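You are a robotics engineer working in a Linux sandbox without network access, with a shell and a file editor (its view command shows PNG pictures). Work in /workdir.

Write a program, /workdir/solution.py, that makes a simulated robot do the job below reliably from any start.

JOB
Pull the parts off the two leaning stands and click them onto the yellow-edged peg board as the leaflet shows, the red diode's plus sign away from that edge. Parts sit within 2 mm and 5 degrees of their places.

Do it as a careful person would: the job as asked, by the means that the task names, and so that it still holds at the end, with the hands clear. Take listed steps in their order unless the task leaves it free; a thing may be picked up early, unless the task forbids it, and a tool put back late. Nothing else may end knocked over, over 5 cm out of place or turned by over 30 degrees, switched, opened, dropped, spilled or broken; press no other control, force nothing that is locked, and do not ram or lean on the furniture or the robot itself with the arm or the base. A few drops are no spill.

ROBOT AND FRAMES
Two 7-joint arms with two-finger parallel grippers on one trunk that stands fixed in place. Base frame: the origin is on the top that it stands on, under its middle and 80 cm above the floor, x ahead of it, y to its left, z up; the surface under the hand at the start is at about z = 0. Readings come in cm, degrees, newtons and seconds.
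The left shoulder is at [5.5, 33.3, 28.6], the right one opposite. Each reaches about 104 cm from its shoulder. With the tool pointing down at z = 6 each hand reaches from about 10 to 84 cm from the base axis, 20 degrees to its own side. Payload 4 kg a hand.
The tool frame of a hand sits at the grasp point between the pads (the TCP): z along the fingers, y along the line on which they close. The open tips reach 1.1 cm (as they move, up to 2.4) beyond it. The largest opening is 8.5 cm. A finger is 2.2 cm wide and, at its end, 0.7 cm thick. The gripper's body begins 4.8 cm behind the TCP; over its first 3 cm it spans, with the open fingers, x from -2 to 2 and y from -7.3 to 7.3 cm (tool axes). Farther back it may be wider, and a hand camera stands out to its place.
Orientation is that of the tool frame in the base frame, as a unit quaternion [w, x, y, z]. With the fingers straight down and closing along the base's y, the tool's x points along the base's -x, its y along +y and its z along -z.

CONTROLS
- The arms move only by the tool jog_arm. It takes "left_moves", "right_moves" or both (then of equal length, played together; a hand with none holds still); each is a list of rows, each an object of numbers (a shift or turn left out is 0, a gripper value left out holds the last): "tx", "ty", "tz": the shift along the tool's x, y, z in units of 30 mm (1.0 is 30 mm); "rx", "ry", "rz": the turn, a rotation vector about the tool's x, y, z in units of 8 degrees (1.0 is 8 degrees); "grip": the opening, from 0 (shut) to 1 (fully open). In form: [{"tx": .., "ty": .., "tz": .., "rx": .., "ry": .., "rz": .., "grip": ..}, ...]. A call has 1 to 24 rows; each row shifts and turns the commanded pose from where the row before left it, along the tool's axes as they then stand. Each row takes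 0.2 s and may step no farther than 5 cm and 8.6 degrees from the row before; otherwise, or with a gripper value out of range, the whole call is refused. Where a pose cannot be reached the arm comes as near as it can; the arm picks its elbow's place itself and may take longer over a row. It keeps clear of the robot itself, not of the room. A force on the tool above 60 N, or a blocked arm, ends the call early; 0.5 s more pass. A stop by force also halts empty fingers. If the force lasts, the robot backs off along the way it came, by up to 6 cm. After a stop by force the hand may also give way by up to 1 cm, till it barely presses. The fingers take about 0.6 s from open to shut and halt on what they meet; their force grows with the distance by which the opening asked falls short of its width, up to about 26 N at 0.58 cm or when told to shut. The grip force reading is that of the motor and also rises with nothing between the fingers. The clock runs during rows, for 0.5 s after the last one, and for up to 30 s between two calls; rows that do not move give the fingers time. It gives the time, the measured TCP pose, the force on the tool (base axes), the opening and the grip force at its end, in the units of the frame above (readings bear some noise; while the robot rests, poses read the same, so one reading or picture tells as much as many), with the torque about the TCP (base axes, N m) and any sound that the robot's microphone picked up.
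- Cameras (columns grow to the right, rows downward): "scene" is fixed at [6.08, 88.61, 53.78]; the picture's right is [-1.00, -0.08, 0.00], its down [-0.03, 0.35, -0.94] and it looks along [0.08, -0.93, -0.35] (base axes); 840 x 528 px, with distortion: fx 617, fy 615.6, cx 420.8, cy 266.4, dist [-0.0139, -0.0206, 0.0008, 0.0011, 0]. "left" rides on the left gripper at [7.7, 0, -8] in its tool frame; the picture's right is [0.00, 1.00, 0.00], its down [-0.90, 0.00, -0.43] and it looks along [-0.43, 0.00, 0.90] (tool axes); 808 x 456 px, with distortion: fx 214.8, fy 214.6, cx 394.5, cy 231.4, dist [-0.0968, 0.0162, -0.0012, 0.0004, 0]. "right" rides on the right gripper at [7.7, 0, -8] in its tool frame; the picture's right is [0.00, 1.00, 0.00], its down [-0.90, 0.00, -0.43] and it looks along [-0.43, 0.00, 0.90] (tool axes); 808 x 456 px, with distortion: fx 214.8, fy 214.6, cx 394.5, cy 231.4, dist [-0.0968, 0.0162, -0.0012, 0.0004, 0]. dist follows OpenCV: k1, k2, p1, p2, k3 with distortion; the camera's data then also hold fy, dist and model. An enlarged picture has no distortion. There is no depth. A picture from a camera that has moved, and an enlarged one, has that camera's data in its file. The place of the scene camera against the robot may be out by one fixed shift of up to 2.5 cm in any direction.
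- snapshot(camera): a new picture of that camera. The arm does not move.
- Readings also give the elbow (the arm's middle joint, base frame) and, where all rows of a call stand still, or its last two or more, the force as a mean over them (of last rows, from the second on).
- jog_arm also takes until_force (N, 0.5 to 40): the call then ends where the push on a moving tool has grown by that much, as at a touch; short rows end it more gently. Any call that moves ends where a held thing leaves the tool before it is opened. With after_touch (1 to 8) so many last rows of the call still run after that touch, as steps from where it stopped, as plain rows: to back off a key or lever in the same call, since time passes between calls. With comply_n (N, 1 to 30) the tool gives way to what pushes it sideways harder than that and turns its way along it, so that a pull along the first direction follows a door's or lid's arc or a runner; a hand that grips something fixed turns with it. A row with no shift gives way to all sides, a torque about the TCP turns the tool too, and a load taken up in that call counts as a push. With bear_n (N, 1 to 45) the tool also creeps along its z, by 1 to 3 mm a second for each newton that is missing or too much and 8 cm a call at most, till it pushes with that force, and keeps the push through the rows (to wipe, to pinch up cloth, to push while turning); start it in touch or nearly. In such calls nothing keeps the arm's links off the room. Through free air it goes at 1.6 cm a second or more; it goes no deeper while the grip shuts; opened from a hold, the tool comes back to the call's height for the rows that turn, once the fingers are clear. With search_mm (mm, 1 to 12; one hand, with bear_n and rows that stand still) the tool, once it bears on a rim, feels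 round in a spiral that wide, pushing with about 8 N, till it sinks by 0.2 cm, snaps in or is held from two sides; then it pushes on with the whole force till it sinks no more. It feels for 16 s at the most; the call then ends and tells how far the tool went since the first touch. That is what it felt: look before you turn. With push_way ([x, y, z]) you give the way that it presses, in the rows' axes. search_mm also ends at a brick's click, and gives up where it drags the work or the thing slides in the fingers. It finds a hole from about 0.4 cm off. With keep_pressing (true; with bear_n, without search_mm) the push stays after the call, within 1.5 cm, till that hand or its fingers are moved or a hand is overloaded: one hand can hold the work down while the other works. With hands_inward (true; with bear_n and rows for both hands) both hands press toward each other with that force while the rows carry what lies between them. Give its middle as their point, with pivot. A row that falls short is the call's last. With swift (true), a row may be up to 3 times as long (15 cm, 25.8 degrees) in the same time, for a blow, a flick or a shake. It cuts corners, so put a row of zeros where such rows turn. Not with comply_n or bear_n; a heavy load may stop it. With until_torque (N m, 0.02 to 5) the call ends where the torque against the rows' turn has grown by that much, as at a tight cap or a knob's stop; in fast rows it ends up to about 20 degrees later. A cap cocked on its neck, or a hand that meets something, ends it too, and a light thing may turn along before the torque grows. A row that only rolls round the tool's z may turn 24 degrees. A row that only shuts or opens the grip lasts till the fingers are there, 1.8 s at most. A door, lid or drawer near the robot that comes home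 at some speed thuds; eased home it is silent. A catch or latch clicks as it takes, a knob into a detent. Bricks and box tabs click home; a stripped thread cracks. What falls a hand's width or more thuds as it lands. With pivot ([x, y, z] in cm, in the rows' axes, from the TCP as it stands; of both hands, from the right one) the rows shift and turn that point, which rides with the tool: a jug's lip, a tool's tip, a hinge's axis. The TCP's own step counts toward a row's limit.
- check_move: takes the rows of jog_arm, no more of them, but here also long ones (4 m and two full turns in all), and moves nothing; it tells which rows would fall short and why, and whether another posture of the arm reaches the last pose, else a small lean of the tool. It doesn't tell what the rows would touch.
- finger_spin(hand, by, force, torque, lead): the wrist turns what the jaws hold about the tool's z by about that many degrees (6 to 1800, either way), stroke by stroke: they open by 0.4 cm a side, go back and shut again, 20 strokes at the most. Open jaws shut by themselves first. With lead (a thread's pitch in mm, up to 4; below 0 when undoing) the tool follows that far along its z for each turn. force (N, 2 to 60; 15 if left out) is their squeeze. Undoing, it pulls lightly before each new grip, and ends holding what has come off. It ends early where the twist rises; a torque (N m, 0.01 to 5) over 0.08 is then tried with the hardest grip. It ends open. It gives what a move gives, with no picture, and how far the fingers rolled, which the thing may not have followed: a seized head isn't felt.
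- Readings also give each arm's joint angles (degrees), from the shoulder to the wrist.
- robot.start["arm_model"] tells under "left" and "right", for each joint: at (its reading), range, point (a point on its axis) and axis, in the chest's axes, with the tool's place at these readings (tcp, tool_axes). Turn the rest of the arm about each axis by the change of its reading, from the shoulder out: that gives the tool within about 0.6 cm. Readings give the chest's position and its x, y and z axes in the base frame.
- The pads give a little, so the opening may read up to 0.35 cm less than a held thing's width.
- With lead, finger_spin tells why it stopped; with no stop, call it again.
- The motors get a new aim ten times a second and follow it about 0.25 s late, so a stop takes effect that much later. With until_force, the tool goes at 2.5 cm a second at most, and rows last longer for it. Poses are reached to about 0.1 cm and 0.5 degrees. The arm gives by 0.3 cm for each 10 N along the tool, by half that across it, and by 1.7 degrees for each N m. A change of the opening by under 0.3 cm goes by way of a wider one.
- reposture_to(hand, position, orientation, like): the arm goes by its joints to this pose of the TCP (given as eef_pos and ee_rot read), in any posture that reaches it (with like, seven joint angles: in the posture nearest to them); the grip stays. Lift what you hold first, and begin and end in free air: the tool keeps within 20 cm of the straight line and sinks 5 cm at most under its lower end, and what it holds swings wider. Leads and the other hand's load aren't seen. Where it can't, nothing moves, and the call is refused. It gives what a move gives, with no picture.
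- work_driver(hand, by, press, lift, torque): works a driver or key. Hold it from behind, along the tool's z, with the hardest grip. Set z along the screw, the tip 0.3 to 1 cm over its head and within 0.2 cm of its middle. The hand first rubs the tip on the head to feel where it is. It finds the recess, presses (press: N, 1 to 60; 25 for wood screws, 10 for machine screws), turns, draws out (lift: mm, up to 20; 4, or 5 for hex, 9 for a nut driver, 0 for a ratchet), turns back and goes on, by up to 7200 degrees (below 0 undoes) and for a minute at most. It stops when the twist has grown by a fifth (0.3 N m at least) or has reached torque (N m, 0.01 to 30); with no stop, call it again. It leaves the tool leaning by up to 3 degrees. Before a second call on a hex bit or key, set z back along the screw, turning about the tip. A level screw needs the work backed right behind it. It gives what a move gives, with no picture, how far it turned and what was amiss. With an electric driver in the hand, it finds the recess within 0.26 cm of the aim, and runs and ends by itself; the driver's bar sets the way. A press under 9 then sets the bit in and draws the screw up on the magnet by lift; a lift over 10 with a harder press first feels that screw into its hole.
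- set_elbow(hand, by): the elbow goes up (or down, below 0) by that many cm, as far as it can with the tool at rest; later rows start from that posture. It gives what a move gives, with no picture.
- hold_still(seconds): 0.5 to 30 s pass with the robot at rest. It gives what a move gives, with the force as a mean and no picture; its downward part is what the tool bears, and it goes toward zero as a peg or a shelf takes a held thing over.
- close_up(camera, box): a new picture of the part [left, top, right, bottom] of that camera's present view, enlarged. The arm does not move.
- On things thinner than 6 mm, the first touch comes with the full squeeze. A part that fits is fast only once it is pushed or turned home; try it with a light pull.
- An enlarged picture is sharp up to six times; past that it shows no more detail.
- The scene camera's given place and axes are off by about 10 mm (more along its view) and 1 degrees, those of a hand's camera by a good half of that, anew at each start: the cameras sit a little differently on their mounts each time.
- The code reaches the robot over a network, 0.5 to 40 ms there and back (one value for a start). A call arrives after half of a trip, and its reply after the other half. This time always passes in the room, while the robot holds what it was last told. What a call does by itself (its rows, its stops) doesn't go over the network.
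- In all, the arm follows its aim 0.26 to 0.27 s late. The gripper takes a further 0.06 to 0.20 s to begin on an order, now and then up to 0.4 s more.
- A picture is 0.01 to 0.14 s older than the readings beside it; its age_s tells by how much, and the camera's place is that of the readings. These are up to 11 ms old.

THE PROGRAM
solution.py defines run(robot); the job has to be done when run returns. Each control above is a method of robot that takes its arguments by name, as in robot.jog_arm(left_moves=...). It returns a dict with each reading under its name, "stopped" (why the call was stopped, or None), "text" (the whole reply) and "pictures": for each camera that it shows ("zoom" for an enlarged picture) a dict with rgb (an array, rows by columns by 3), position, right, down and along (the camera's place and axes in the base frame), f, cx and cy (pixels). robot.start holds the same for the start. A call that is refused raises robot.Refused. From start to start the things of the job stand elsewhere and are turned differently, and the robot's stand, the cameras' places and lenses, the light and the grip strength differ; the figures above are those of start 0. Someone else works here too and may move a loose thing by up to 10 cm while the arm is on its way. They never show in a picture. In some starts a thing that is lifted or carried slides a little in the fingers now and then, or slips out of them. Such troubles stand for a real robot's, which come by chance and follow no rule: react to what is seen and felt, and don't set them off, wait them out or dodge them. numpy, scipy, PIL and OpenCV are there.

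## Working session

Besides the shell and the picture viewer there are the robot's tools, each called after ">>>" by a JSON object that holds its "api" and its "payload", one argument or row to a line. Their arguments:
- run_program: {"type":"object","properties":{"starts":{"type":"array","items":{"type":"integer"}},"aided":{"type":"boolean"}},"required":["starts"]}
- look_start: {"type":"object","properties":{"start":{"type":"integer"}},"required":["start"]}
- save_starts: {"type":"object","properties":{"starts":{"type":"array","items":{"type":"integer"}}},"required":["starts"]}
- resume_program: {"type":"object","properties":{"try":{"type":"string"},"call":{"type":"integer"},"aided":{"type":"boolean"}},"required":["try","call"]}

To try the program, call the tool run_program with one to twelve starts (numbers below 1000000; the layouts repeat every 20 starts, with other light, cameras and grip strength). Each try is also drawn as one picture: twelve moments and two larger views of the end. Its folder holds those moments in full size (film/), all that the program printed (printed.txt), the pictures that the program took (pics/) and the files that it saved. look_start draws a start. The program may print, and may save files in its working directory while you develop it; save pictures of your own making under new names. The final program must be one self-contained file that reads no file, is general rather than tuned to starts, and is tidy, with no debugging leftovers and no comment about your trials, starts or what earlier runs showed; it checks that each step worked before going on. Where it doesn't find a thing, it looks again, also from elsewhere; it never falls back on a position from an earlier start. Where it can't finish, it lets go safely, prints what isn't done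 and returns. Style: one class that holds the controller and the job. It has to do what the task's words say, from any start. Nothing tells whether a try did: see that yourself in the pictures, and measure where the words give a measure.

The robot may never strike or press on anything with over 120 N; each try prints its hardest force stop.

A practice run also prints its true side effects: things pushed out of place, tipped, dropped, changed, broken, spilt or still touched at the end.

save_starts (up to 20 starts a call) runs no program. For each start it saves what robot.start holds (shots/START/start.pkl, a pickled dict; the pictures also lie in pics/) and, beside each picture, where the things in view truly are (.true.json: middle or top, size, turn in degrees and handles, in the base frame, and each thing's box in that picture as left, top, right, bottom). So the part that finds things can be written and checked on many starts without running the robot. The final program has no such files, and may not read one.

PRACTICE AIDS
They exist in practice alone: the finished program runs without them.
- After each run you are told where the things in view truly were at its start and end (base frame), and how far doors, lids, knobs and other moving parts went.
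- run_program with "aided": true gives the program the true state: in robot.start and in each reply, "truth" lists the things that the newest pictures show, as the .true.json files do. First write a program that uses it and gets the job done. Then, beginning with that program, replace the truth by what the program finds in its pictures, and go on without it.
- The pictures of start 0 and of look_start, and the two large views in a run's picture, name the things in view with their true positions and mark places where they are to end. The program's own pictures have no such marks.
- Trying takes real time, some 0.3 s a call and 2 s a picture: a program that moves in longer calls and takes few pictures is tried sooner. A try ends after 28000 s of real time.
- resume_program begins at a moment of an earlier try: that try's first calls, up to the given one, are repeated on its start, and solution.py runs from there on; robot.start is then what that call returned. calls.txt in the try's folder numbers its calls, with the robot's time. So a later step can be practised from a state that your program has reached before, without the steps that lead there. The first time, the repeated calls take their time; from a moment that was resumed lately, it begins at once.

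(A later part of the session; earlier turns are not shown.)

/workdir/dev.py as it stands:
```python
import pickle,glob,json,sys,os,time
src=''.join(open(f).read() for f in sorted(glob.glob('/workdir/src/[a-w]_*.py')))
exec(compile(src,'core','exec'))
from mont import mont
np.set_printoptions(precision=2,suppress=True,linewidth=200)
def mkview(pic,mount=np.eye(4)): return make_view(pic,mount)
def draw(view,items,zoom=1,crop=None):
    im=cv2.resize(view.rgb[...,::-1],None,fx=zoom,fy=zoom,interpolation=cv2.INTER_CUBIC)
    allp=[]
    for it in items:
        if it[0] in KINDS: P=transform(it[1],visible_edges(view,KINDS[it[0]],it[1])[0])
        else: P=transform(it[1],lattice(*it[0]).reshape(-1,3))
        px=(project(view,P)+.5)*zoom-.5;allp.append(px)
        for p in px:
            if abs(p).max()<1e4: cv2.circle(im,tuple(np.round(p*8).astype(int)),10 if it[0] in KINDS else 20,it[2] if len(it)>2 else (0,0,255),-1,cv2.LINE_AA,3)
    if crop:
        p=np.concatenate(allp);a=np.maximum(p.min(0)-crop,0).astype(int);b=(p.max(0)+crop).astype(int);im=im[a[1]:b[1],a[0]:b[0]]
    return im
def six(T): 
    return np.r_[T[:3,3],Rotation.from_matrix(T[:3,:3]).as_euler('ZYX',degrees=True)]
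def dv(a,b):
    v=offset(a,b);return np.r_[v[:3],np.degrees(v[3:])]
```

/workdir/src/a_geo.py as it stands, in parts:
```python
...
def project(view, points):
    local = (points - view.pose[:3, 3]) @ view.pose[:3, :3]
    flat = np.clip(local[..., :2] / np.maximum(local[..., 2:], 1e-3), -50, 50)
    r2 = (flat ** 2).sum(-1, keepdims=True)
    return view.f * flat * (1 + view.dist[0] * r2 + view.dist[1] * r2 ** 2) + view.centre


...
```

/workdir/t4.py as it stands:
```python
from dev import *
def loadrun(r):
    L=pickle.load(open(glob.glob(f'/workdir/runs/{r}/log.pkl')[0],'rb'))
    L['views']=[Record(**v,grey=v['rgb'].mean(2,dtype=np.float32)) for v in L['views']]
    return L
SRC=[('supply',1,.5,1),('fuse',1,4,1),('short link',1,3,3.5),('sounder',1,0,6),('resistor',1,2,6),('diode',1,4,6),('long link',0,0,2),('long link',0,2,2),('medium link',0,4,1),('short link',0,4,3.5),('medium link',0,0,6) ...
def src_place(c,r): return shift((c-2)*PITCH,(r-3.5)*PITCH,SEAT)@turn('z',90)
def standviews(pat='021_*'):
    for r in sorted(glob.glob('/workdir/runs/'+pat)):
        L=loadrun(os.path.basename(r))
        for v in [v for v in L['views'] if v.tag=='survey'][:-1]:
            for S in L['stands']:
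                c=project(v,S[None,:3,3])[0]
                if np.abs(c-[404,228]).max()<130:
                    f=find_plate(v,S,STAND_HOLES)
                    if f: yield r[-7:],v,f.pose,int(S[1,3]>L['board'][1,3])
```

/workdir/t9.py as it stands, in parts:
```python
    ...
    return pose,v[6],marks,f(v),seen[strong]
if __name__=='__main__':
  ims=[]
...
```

>>> {"api": "run_program", "payload": {
  "starts": [40,41,42,43,45,46,48,50],
  "aided": true
}}

```text
start 40: the program ran to its end; ended at 1055 s after 709 calls; force stops 0; side effects: none; picture: runs/027_start40/film.png
truly, at the start (base frame, cm): yellow-edged peg board middle [33.6, 6.7, 0.8], turned -91.0 degrees; supply block middle [17.5, 31.2, 5.4], turned -93.0 degrees; fuse card middle [17.4, 21.4, 4.8], turned -3.0 degrees; sounder card middle [29.0, 32.0, 13.5], turned -3.0 degrees; resistor card middle [28.7, 26.4, 13.5], turned -3.0 degrees; long link middle [23.9, -7.6, 6.5], turned -2.0 degrees; medium link middle [32.7, -8.0, 13.4], turned -2.0 degrees; diode card middle [28.4, 20.8, 13.5], turned -3.0 degrees; long link middle [23.7, -13.2, 6.5], turned -2.0 degrees; medium link middle [32.5, -13.6, 13.4], turned -2.0 degrees; medium link middle [21.2, -18.7, 4.8], turned -2.0 degrees; medium link middle [32.3, -19.2, 13.4], turned -2.0 degrees; short link middle [23.1, 23.9, 9.1], turned -3.0 degrees; short link middle [26.8, -19.0, 9.1], turned -2.0 degrees; leaflet middle [60.3, 5.8, 13.3], turned -90.0 degrees; link stand middle [27.4, -13.4, 7.8], turned -92.0 degrees
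truly, at the end (base frame, cm): yellow-edged peg board middle [33.6, 6.6, 0.8], turned -91.0 degrees; supply block middle [28.4, 13.7, 2.5], turned -91.0 degrees; fuse card middle [25.5, 3.9, 1.7], turned -91.0 degrees; sounder card middle [33.9, 3.8, 1.8], turned -1.0 degrees; resistor card middle [28.2, -1.7, 1.8], turned -1.0 degrees; long link middle [42.3, 6.5, 1.7], turned -91.0 degrees; medium link middle [39.4, -1.9, 1.7], turned -1.0 degrees; diode card middle [33.8, 0.0, 2.2], turned 179.0 degrees; long link middle [22.2, -11.7, 5.5], turned -1.0 degrees; medium link middle [25.3, 8.6, 2.5], turned 86.0 degrees; medium link middle [28.5, 2.7, 2.5], turned 171.0 degrees; short link middle [22.0, 13.6, 1.1], turned -31.0 degrees; short link middle [25.6, -17.3, 7.9], turned -3.0 degrees; module stand middle [23.6, 26.7, 7.8], turned -93.0 degrees; battery block middle [27.9, 63.2, 1.6], turned -90.0 degrees; fan switch module middle [25.1, 59.0, 1.6], turned -90.0 degrees
truly, parts that move: fan switch slides from 0 (shut) to 6 (open) mm: 0 at the start, 0 to 0 on the way, 0 at the end

start 41: the program ran to its end; ended at 1140 s after 610 calls; force stops 0; side effects: none; picture: runs/027_start41/film.png
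truly, at the start (base frame, cm): yellow-edged peg board middle [36.3, 36.5, 0.8], turned -89.0 degrees; supply block middle [18.2, 61.1, 5.4], turned -89.0 degrees; fuse card middle [18.8, 51.3, 4.8], turned 1.0 degrees; sounder card middle [29.7, 62.6, 13.5], turned 1.0 degrees; resistor card middle [29.7, 57.0, 13.5], turned 1.0 degrees; long link middle [18.2, 19.6, 6.5], turned 7.0 degrees; medium link middle [27.0, 20.7, 13.4], turned 7.0 degrees; diode card middle [29.9, 51.4, 13.5], turned 1.0 degrees; long link middle [18.9, 14.0, 6.5], turned 7.0 degrees; medium link middle [27.7, 15.1, 13.4], turned 7.0 degrees; medium link middle [17.4, 8.2, 4.8], turned 7.0 degrees; medium link middle [28.4, 9.6, 13.4], turned 7.0 degrees; short link middle [24.3, 54.2, 9.1], turned 1.0 degrees; short link middle [22.9, 8.9, 9.1], turned 7.0 degrees; red diode module middle [64.3, -6.4, 15.3], turned 180.0 degrees; two-stud link middle [49.2, 2.9, 0.7], turned 10.0 degrees
truly, at the end (base frame, cm): yellow-edged peg board middle [36.3, 36.6, 0.8], turned -89.0 degrees; supply block middle [30.9, 43.5, 2.5], turned -89.0 degrees; fuse card middle [28.3, 33.6, 1.7], turned -89.0 degrees; sounder card middle [36.7, 33.8, 1.8], turned 1.0 degrees; resistor card middle [31.2, 28.1, 1.8], turned 0.0 degrees; long link middle [16.7, 19.5, 5.4], turned 7.0 degrees; medium link middle [26.9, 20.7, 13.4], turned 7.0 degrees; diode card middle [37.2, 31.4, 1.7], turned -179.0 degrees; long link middle [45.0, 36.7, 1.7], turned -89.0 degrees; medium link middle [26.0, 19.2, 12.2], turned 6.0 degrees; medium link middle [42.4, 28.3, 1.7], turned -179.0 degrees; medium link middle [42.3, 35.0, 2.5], turned 175.0 degrees; short link middle [21.0, 52.7, 6.2], turned 1.0 degrees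; short link middle [45.2, 29.7, 2.6], turned -89.0 degrees; module stand middle [24.6, 57.0, 7.8], turned -89.0 degrees; reed switch module middle [25.1, 72.2, 1.6], turned -90.0 degrees
truly, parts that move: slide switch slides from 0 (shut) to 6 (open) mm: 0 at the start, 0 to 0 on the way, 0 at the end

start 42: the program ran to its end; ended at 740 s after 510 calls; force stops 0; side effects: none; picture: runs/027_start42/film.png
truly, at the start (base frame, cm): yellow-edged peg board middle [29.2, 6.5, 0.8], turned -90.0 degrees; supply block middle [30.3, 31.4, 5.4], turned -86.0 degrees; fuse card middle [31.4, 21.6, 4.8], turned 4.0 degrees; sounder card middle [41.7, 33.5, 13.5], turned 4.0 degrees; resistor card middle [42.1, 27.9, 13.5], turned 4.0 degrees; long link middle [24.9, -8.0, 6.5], turned -2.0 degrees; medium link middle [33.7, -8.3, 13.4], turned -2.0 degrees; diode card middle [42.4, 22.3, 13.5], turned 4.0 degrees; long link middle [24.7, -13.6, 6.5], turned -2.0 degrees; medium link middle [33.5, -13.9, 13.4], turned -2.0 degrees; medium link middle [22.3, -19.1, 4.8], turned -2.0 degrees; medium link middle [33.3, -19.5, 13.4], turned -2.0 degrees; short link middle [36.8, 24.8, 9.1], turned 4.0 degrees; short link middle [27.8, -19.3, 9.1], turned -2.0 degrees; link stand middle [28.4, -13.7, 7.8], turned -92.0 degrees; module stand middle [37.0, 27.6, 7.8], turned -86.0 degrees
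truly, at the end (base frame, cm): yellow-edged peg board middle [29.2, 6.5, 0.8], turned -90.0 degrees; supply block middle [30.3, 31.4, 5.4], turned -86.0 degrees; fuse card middle [23.2, 9.2, 2.0], turned -62.0 degrees; sounder card middle [29.6, 3.6, 1.9], turned 0.0 degrees; resistor card middle [35.3, 25.6, 9.1], turned -24.0 degrees; long link middle [32.2, 11.4, 2.2], turned 175.0 degrees; medium link middle [33.7, -8.3, 13.4], turned -2.0 degrees; diode card middle [31.5, 1.2, 2.0], turned -173.0 degrees; long link middle [38.0, 6.5, 1.7], turned 89.0 degrees; medium link middle [25.5, -11.1, 7.1], turned 32.0 degrees; medium link middle [22.2, -1.9, 1.8], turned 36.0 degrees; medium link middle [33.3, -19.5, 13.4], turned -2.0 degrees; short link middle [36.8, 24.8, 9.1], turned 4.0 degrees; short link middle [27.8, -19.3, 9.1], turned -2.0 degrees; link stand middle [28.4, -13.7, 7.8], turned -92.0 degrees; power plug middle [25.6, -27.0, 3.9], turned -90.0 degrees
truly, parts that move: fan turns from 0 (shut) to 360 (open) degrees: -0 at the start, -0 to -0 on the way, -0 at the end; fan switch slides from 0 (shut) to 6 (open) mm: 0 at the start, 0 to 0 on the way, 0 at the end

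start 43: the program ran to its end; ended at 1074 s after 662 calls; force stops 0; side effects: none; picture: runs/027_start43/film.png
truly, at the start (base frame, cm): yellow-edged peg board middle [31.1, 32.3, 0.8], turned -96.0 degrees; supply block middle [27.1, 58.4, 5.4], turned -92.0 degrees; fuse card middle [27.2, 48.6, 4.8], turned -2.0 degrees; sounder card middle [38.6, 59.4, 13.5], turned -2.0 degrees; resistor card middle [38.4, 53.8, 13.5], turned -2.0 degrees; long link middle [29.2, 14.9, 6.5], turned 6.0 degrees; medium link middle [37.9, 15.8, 13.4], turned 6.0 degrees; diode card middle [38.2, 48.2, 13.5], turned -2.0 degrees; long link middle [29.7, 9.3, 6.5], turned 6.0 degrees; medium link middle [38.5, 10.3, 13.4], turned 6.0 degrees; medium link middle [28.1, 3.6, 4.8], turned 6.0 degrees; medium link middle [39.1, 4.7, 13.4], turned 6.0 degrees; short link middle [32.8, 51.2, 9.1], turned -2.0 degrees; short link middle [33.6, 4.1, 9.1], turned 6.0 degrees; link stand middle [33.4, 9.7, 7.8], turned -84.0 degrees; power plug middle [25.6, -2.0, 3.9], turned -90.0 degrees
truly, at the end (base frame, cm): yellow-edged peg board middle [31.0, 32.3, 0.8], turned -96.0 degrees; supply block middle [26.5, 39.8, 2.5], turned -96.0 degrees; fuse card middle [22.7, 30.3, 1.7], turned -96.0 degrees; sounder card middle [31.1, 29.5, 1.8], turned -6.0 degrees; resistor card middle [25.0, 24.4, 1.8], turned -6.0 degrees; long link middle [34.0, 32.3, 2.2], turned 5.0 degrees; medium link middle [39.1, 18.0, 1.3], turned -44.0 degrees; diode card middle [38.2, 48.2, 13.4], turned -2.0 degrees; long link middle [39.7, 31.4, 1.7], turned -96.0 degrees; medium link middle [34.7, 13.5, 10.6], turned 4.0 degrees; medium link middle [36.1, 23.3, 1.7],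 turned 174.0 degrees; medium link middle [37.7, 5.7, 12.3], turned 8.0 degrees; short link middle [22.3, 26.1, 2.6], turned -95.0 degrees; short link middle [31.4, 10.8, 8.1], turned 24.0 degrees; link stand middle [33.4, 9.7, 7.8], turned -84.0 degrees; power plug middle [25.6, -2.0, 3.9], turned -90.0 degrees
truly, parts that move: speed knob turns from 0 (shut) to 180 (open) degrees: -0 at the start, -0 to -0 on the way, -0 at the end; fan turns from 0 (shut) to 360 (open) degrees: -0 at the start, -0 to -0 on the way, -0 at the end

start 45: the program ran to its end; ended at 1041 s after 674 calls; force stops 0; side effects: none; picture: runs/027_start45/film.png
truly, at the start (base frame, cm): yellow-edged peg board middle [36.7, 6.2, 0.8], turned -84.0 degrees; supply block middle [21.5, 31.0, 5.4], turned -87.0 degrees; fuse card middle [22.6, 21.2, 4.8], turned 3.0 degrees; sounder card middle [32.9, 33.0, 13.5], turned 3.0 degrees; resistor card middle [33.2, 27.4, 13.5], turned 3.0 degrees; long link middle [18.8, -9.9, 6.5], turned 0.0 degrees; medium link middle [27.6, -10.0, 13.4], turned 0.0 degrees; diode card middle [33.5, 21.9, 13.5], turned 3.0 degrees; long link middle [18.7, -15.5, 6.5], turned 0.0 degrees; medium link middle [27.6, -15.6, 13.4], turned 0.0 degrees; medium link middle [16.5, -21.1, 4.8], turned 0.0 degrees; medium link middle [27.5, -21.2, 13.4], turned 0.0 degrees; short link middle [27.9, 24.3, 9.1], turned 3.0 degrees; short link middle [22.0, -21.2, 9.1], turned 0.0 degrees; module stand middle [28.1, 27.1, 7.8], turned -87.0 degrees; three-stud link middle [52.5, 43.0, 0.9], turned -93.0 degrees
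truly, at the end (base frame, cm): yellow-edged peg board middle [36.7, 6.2, 0.8], turned -84.0 degrees; supply block middle [30.7, 12.6, 2.5], turned -85.0 degrees; fuse card middle [29.0, 2.5, 1.7], turned -84.0 degrees; sounder card middle [37.3, 3.4, 1.8], turned 6.0 degrees; resistor card middle [32.3, -2.8, 1.8], turned 6.0 degrees; long link middle [17.2, -10.2, 5.4], turned 0.0 degrees; medium link middle [41.3, 2.2, 1.6], turned -159.0 degrees; diode card middle [42.1, 24.8, 0.5], turned -129.0 degrees; long link middle [45.4, 7.1, 1.7], turned 96.0 degrees; medium link middle [26.4, -14.7, 12.3], turned -4.0 degrees; medium link middle [0.4, -3.6, 0.5], turned -18.0 degrees; medium link middle [36.5, -11.1, 0.7], turned -68.0 degrees; short link middle [29.3, -0.7, 2.5], turned -78.0 degrees; short link middle [43.5, -6.5, 0.5], turned -67.0 degrees; link stand middle [22.4, -15.6, 7.8], turned -90.0 degrees; battery block middle [27.9, 63.2, 1.6], turned -90.0 degrees
truly, parts that move: fan switch slides from 0 (shut) to 6 (open) mm: 0 at the start, 0 to 0 on the way, 0 at the end; supply switch turns from -12 (shut) to 12 (open) degrees: 12 at the start, 12 to 12 on the way, 12 at the end; slide switch slides from 0 (shut) to 6 (open) mm: 0 at the start, 0 to 0 on the way, 0 at the end; speed knob turns from 0 (shut) to 180 (open) degrees: -0 at the start, -0 to -0 on the way, -0 at the end

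start 46: the program ran to its end; ended at 746 s after 547 calls; force stops 0; side effects: none; picture: runs/027_start46/film.png
truly, at the start (base frame, cm): yellow-edged peg board middle [30.4, 5.9, 0.8], turned -87.0 degrees; supply block middle [29.9, 31.5, 5.4], turned -97.0 degrees; fuse card middle [29.2, 21.7, 4.8], turned -7.0 degrees; sounder card middle [41.5, 31.5, 13.5], turned -7.0 degrees; resistor card middle [40.8, 26.0, 13.5], turned -7.0 degrees; long link middle [28.8, -9.3, 6.5], turned 3.0 degrees; medium link middle [37.6, -8.9, 13.4], turned 3.0 degrees; diode card middle [40.2, 20.4, 13.5], turned -7.0 degrees; long link middle [29.1, -14.9, 6.5], turned 3.0 degrees; medium link middle [37.9, -14.5, 13.4], turned 3.0 degrees; medium link middle [27.1, -20.6, 4.8], turned 3.0 degrees; medium link middle [38.1, -20.1, 13.4], turned 3.0 degrees; short link middle [35.0, 23.8, 9.1], turned -7.0 degrees; short link middle [32.6, -20.4, 9.1], turned 3.0 degrees; link stand middle [32.7, -14.7, 7.8], turned -87.0 degrees; module stand middle [35.7, 26.6, 7.8], turned -97.0 degrees
truly, at the end (base frame, cm): yellow-edged peg board middle [30.4, 5.9, 0.8], turned -87.0 degrees; supply block middle [24.8, 12.6, 2.6], turned -87.0 degrees; fuse card middle [30.5, 16.2, 1.6], turned -87.0 degrees; sounder card middle [27.3, 31.8, 2.7], turned -6.0 degrees; resistor card middle [26.1, -2.0, 2.0], turned 5.0 degrees; long link middle [33.0, 8.0, 1.9], turned 171.0 degrees; medium link middle [34.2, -5.0, 1.7], turned -2.0 degrees; diode card middle [33.9, 18.6, 1.0], turned -11.0 degrees; long link middle [33.6, -0.7, 1.7], turned 53.0 degrees; medium link middle [22.8, 6.9, 2.1], turned 84.0 degrees; medium link middle [27.1, -20.6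, 4.8], turned 3.0 degrees; medium link middle [38.1, -20.1, 13.4], turned 3.0 degrees; short link middle [35.0, 23.8, 9.1], turned -7.0 degrees; short link middle [32.6, -20.3, 9.1], turned 3.0 degrees; module stand middle [35.7, 26.6, 7.8], turned -97.0 degrees; green diode module middle [27.9, 39.4, 0.9], turned 180.0 degrees
truly, parts that move: fan switch slides from 0 (shut) to 6 (open) mm: 0 at the start, 0 to 0 on the way, 0 at the end

start 48: the program ran to its end; ended at 967 s after 646 calls; force stops 0; side effects: none; picture: runs/027_start48/film.png
truly, at the start (base frame, cm): yellow-edged peg board middle [39.3, 6.2, 0.8], turned 92.0 degrees; supply block middle [26.6, 29.8, 5.4], turned -83.0 degrees; fuse card middle [28.3, 20.1, 4.8], turned 7.0 degrees; sounder card middle [37.9, 32.6, 13.5], turned 7.0 degrees; resistor card middle [38.5, 27.0, 13.5], turned 7.0 degrees; long link middle [29.6, -7.7, 6.5], turned -4.0 degrees; medium link middle [38.4, -8.4, 13.4], turned -4.0 degrees; diode card middle [39.2, 21.5, 13.5], turned 7.0 degrees; long link middle [29.2, -13.3, 6.5], turned -4.0 degrees; medium link middle [38.0, -14.0, 13.4], turned -4.0 degrees; medium link middle [26.6, -18.8, 4.8], turned -4.0 degrees; medium link middle [37.6, -19.6, 13.4], turned -4.0 degrees; short link middle [33.4, 23.6, 9.1], turned 7.0 degrees; short link middle [32.1, -19.2, 9.1], turned -4.0 degrees; module stand middle [33.5, 26.4, 7.8], turned -83.0 degrees; link stand middle [32.9, -13.6, 7.8], turned -94.0 degrees
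truly, at the end (base frame, cm): yellow-edged peg board middle [39.3, 6.2, 0.8], turned 92.0 degrees; supply block middle [44.8, -0.6, 2.5], turned 92.0 degrees; fuse card middle [47.3, 9.3, 1.7], turned 92.0 degrees; sounder card middle [36.0, 29.5, 11.7], turned 8.0 degrees; resistor card middle [44.7, 17.4, 1.0], turned -178.0 degrees; long link middle [30.8, -2.4, 1.7], turned -42.0 degrees; medium link middle [36.2, -3.9, 1.6], turned -18.0 degrees; diode card middle [39.8, 18.1, 0.7], turned 19.0 degrees; long link middle [36.4, 0.5, 2.1], turned -179.0 degrees; medium link middle [37.3, -2.3, 1.7], turned -26.0 degrees; medium link middle [23.2, -17.3, 2.3], turned -4.0 degrees; medium link middle [44.4, 8.4, 2.2], turned 168.0 degrees; short link middle [33.4, 23.6, 9.1], turned 7.0 degrees; short link middle [32.1, -19.2, 9.1], turned -4.0 degrees; leaflet middle [62.7, 8.3, 13.3], turned -90.0 degrees; module stand middle [33.5, 26.4, 7.8], turned -83.0 degrees
truly, parts that move: fan switch slides from 0 (shut) to 6 (open) mm: 0 at the start, 0 to 0 on the way, 0 at the end; slide switch slides from 0 (shut) to 6 (open) mm: 0 at the start, 0 to 0 on the way, 0 at the end

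start 50: the program ran to its end; ended at 876 s after 620 calls; force stops 0; side effects: none; picture: runs/027_start50/film.png
truly, at the start (base frame, cm): yellow-edged peg board middle [30.2, 6.8, 0.8], turned -91.0 degrees; supply block middle [27.5, 30.8, 5.4], turned -91.0 degrees; fuse card middle [27.8, 21.0, 4.8], turned -1.0 degrees; sounder card middle [39.1, 31.9, 13.5], turned -1.0 degrees; resistor card middle [38.9, 26.3, 13.5], turned -1.0 degrees; long link middle [28.3, -9.2, 6.5], turned 9.0 degrees; medium link middle [37.1, -7.8, 13.4], turned 9.0 degrees; diode card middle [38.8, 20.7, 13.5], turned -1.0 degrees; long link middle [29.2, -14.7, 6.5], turned 9.0 degrees; medium link middle [37.9, -13.3, 13.4], turned 9.0 degrees; medium link middle [27.9, -20.6, 4.8], turned 9.0 degrees; medium link middle [38.8, -18.8, 13.4], turned 9.0 degrees; short link middle [33.4, 23.6, 9.1], turned -1.0 degrees; short link middle [33.4, -19.7, 9.1], turned 9.0 degrees; module stand middle [33.8, 26.4, 7.8], turned -91.0 degrees; link stand middle [32.8, -14.1, 7.8], turned -81.0 degrees
truly, at the end (base frame, cm): yellow-edged peg board middle [30.2, 6.8, 0.8], turned -91.0 degrees; supply block middle [25.0, 13.8, 2.5], turned -91.0 degrees; fuse card middle [22.1, 4.1, 1.7], turned -91.0 degrees; sounder card middle [28.2, 24.8, 5.3], turned -52.0 degrees; resistor card middle [32.1, 15.8, 1.8], turned -39.0 degrees; long link middle [33.2, 11.7, 2.3], turned 172.0 degrees; medium link middle [35.5, -8.0, 12.3], turned 9.0 degrees; diode card middle [32.3, 5.9, 2.0], turned 105.0 degrees; long link middle [29.9, -5.7, 0.5], turned 4.0 degrees; medium link middle [36.6, -12.8, 12.4], turned 9.0 degrees; medium link middle [24.9, 4.0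, 2.6], turned -179.0 degrees; medium link middle [37.4, -17.8, 12.3], turned 13.0 degrees; short link middle [33.4, 23.6, 9.1], turned -1.0 degrees; short link middle [33.4, -19.7, 9.1], turned 9.0 degrees; module stand middle [33.8, 26.4, 7.8], turned -91.0 degrees; link stand middle [32.8, -14.1, 7.8], turned -81.0 degrees
truly, parts that move: fan switch slides from 0 (shut) to 6 (open) mm: 0 at the start, 0 to 0 on the way, 0 at the end
```

```bash
cd /workdir; grep -h "TROUBLE\|Error" runs/027_*/log.txt | cut -c1-130; grep -h "plan\|TROUBLE" runs/027_start42/log.txt | head -5 | cut -c1-150; cat > cases.py <<'EOF'
from t4 import *
def cases(pat='027_*'):
    for r in sorted(glob.glob('/workdir/runs/'+pat)):
        L=loadrun(os.path.basename(r));by={}
        for v in L['views']:
            if hasattr(v,'case'): by.setdefault(v.case,[]).append(v)
        for c,V in by.items():
            yield Record(run=r[-2:],case=c,name=V[0].name,true=V[0].true,at=V[0].at,L=L,V=V,
               wide=[v for v in V if v.tag=='stage1' and len(v.dist)>2],mid=[v for v in V if v.tag=='stage1' and len(v.dist)==2],near=[v for v in V if v.tag=='stage2'])
if __name__=='__main__':
    ims=[]
    for i,c in enumerate(cases()):
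        t=c.true
        print(i,c.run,c.name,c.at[:3,3].round(0),t and (t['centre'],t['yaw'],t['tilt']),len(c.mid),len(c.near))
        if c.near:
            v=c.near[0];p=project(v,np.array([t['centre']]))[0];im=cv2.getRectSubPix(np.ascontiguousarray(v.rgb[...,::-1]),(330,330),tuple(p));im=cv2.resize(im,(165,165),interpolation=cv2.INTER_AREA)
            cv2.putText(im,str(i),(2,14),0,.5,(0,0,255),2);ims.append(im)
    ims+=[0*ims[0]]*(-len(ims)%10)
    cv2.imwrite('v/a.png',np.vstack([np.hstack(ims[k:k+10]) for k in range(0,len(ims),10)]))
EOF
python cases.py
```

```text
[363 724 l] TROUBLE 
[501 991 r] TROUBLE the fingers missed the medium link
[80 127 r] TROUBLE the right hand cannot reach [29.  31.2  7.3]
[68 114 r] plan ('supply', 0.5, 1, 0, 90) 12 right (0, 0, 12) [ 31.22  31.44   4.36   4.06 -38.22  -0.31] 
[80 127 r] TROUBLE the right hand cannot reach [29.  31.2  7.3]
[82 131 r] plan ('fuse', 4, 0, 0, 0) 2 right (0, 0, 0) [ 31.72  21.57   4.44   3.66 -38.17   0.18] 
[134 198 r] plan ('sounder', 4, 3, 0, 90) 4 right (180, 0, 0) [ 42.03  33.52  13.06   3.77 -38.16  -0.05] 
[188 268 r] plan ('resistor', 6, 1, 0, 90) 14 right (180, 0, 12) [ 42.4   27.86  13.09   4.1  -38.09  -0.59] 
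0 40 medium link [25.  9.  6.] ([25.3, 8.6, 2.5], 86.0, 1) 3 3
1 40 long link [ 23. -11.  13.] ([22.2, -11.7, 5.5], -1.0, 90) 3 3
2 40 diode [34. -2.  5.] ([33.8, 0.0, 2.2], 179.0, 22) 3 3
3 40 medium link [38. -2. 18.] ([40.3, -4.4, 1.5], 97.0, 158) 3 3
4 40 medium link [28.  4.  6.] ([28.5, 2.7, 2.5], 171.0, 14) 3 3
5 40 short link [ 26. -17.  14.] ([25.6, -17.3, 7.9], -3.0, 42) 3 3
6 40 short link [23. 14. 10.] ([22.0, 13.6, 1.1], -31.0, 19) 3 3
7 41 medium link [27. 20. 17.] ([26.0, 19.0, 12.2], 8.0, 38) 3 3
8 41 diode [37. 28.  5.] ([37.2, 31.4, 1.7], -179.0, 180) 3 3
9 41 medium link [42. 34.  6.] ([42.4, 35.0, 2.5], 175.0, 14) 3 3
10 41 short link [45. 30.  6.] ([45.2, 29.7, 2.6], -89.0, 0) 3 3
11 41 short link [24. 52. 11.] ([21.0, 52.7, 6.2], 1.0, 38) 3 3
12 42 fuse [23.  9.  7.] ([23.2, 9.2, 2.0], -62.0, 0) 3 3
13 42 sounder [30.  4.  4.] ([29.6, 3.6, 1.9], 0.0, 0) 3 3
14 42 resistor [39. 25. 14.] ([35.3, 25.6, 9.1], -24.0, 43) 3 3
15 42 long link [38.  6.  6.] ([38.0, 6.5, 1.7], 89.0, 0) 3 3
16 42 medium link [34. -9. 17.] ([25.5, -11.1, 7.1], 32.0, 38) 3 3
17 42 medium link [22.  0.  7.] ([22.2, -1.9, 1.8], 36.0, 5) 3 3
18 42 long link [32. 12.  6.] ([32.2, 11.4, 2.2], 175.0, 8) 3 3
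19 42 diode [31.  1.  7.] ([31.5, 1.2, 2.0], -173.0, 12) 3 3
20 43 medium link [34. 14. 13.] ([34.7, 13.3, 10.7], 7.0, 42) 3 3
21 43 long link [35. 35.  6.] ([34.0, 32.3, 2.2], 5.0, 2) 3 3
22 43 diode [38. 48. 19.] ([38.2, 48.2, 13.4], -2.0, 38) 3 3
23 43 medium link [39.  7. 15.] ([37.8, 5.7, 12.3], 8.0, 40) 3 3
24 43 medium link [35. 19. 14.] ([39.1, 18.0, 1.3], -44.0, 84) 3 3
25 43 short link [36. 13. 14.] ([31.4, 10.8, 8.1], 24.0, 87) 3 3
26 43 short link [22. 26.  5.] ([22.3, 26.1, 2.6], -95.0, 0) 3 3
27 45 medium link [ 26. -15.  19.] ([0.4, -3.6, 0.5], -18.0, 150) 3 3
28 45 medium link [ 27. -14.  16.] ([26.4, -14.6, 12.3], -4.0, 40) 3 3
29 45 long link [ 18. -10.   8.] ([17.2, -10.2, 5.4], 0.0, 39) 3 3
30 45 diode [34. 14. 14.] ([42.1, 24.8, 0.5], -129.0, 0) 3 3
31 45 medium link [42.  3.  7.] ([41.3, 2.2, 1.6], -159.0, 157) 3 3
32 45 medium link [31. -3. 18.] ([36.5, -11.1, 0.7], -68.0, 90) 3 3
33 45 short link [45. -4. 13.] ([43.5, -6.5, 0.5], -67.0, 0) 3 3
34 45 short link [29. -2.  5.] ([29.3, -0.7, 2.5], -78.0, 2) 3 3
35 46 supply [25. 13.  3.] ([24.8, 12.6, 2.6], -87.0, 0) 3 3
36 46 fuse [28. 16.  8.] ([30.5, 16.2, 1.6], -87.0, 17) 3 3
37 46 sounder [39. 28. 14.] ([27.3, 31.8, 2.7], -6.0, 35) 3 3
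38 46 resistor [26. -3.  6.] ([26.1, -2.0, 2.0], 5.0, 12) 3 3
39 46 long link [35. -0. 10.] ([33.6, -0.7, 1.7], 54.0, 180) 3 3
40 46 medium link [37. -7. 15.] ([36.4, -7.9, 12.5], 17.0, 38) 3 3
41 46 medium link [22.  8.  6.] ([22.8, 6.9, 2.1], 84.0, 7) 3 3
42 46 long link [33.  8.  7.] ([33.0, 8.0, 1.9], 171.0, 2) 3 3
43 46 diode [39. 19. 14.] ([33.9, 18.6, 1.0], -11.0, 162) 3 3
44 48 sounder [38. 29. 18.] ([36.0, 29.5, 11.7], 7.0, 38) 3 3
45 48 resistor [44. 15.  5.] ([44.2, 15.7, 1.9], 179.0, 14) 3 3
46 48 long link [30. -1.  8.] ([30.9, -2.4, 1.7], -41.0, 0) 3 3
47 48 medium link [35. -3. 13.] ([36.1, -3.9, 1.6], -18.0, 118) 3 3
48 48 medium link [ 26. -17.   9.] ([23.2, -17.3, 2.3], -4.0, 34) 3 3
49 48 long link [36.  0.  6.] ([36.4, 0.5, 2.1], -179.0, 4) 3 3
50 48 diode [39. 17. 14.] ([39.8, 18.1, 0.7], 19.0, 149) 3 3
51 48 medium link [34. -2. 11.] ([37.3, -2.3, 1.7], -26.0, 150) 3 3
52 48 medium link [45.  9.  5.] ([44.4, 8.4, 2.2], 168.0, 7) 3 3
53 50 sounder [31. 21. 12.] ([28.2, 24.8, 5.3], -52.0, 47) 3 3
54 50 resistor [32. 16. 13.] ([32.1, 15.8, 1.8], -39.0, 180) 3 3
55 50 long link [32. -4. 11.] ([29.9, -5.7, 0.5], 4.0, 150) 3 3
56 50 medium link [37. -7. 14.] ([35.9, -7.9, 12.6], 10.0, 38) 3 3
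57 50 medium link [ 36. -12.  14.] ([36.6, -12.8, 12.4], 10.0, 42) 3 3
58 50 long link [33. 12.  6.] ([33.2, 11.7, 2.3], 172.0, 5) 3 3
59 50 diode [32.  5.  9.] ([32.3, 5.9, 2.0], 105.0, 7) 3 3
60 50 medium link [ 39. -17.  16.] ([37.4, -17.8, 12.3], 13.0, 41) 3 3
61 50 medium link [25.  4.  5.] ([24.9, 4.0, 2.6], -179.0, 0) 3 3
```

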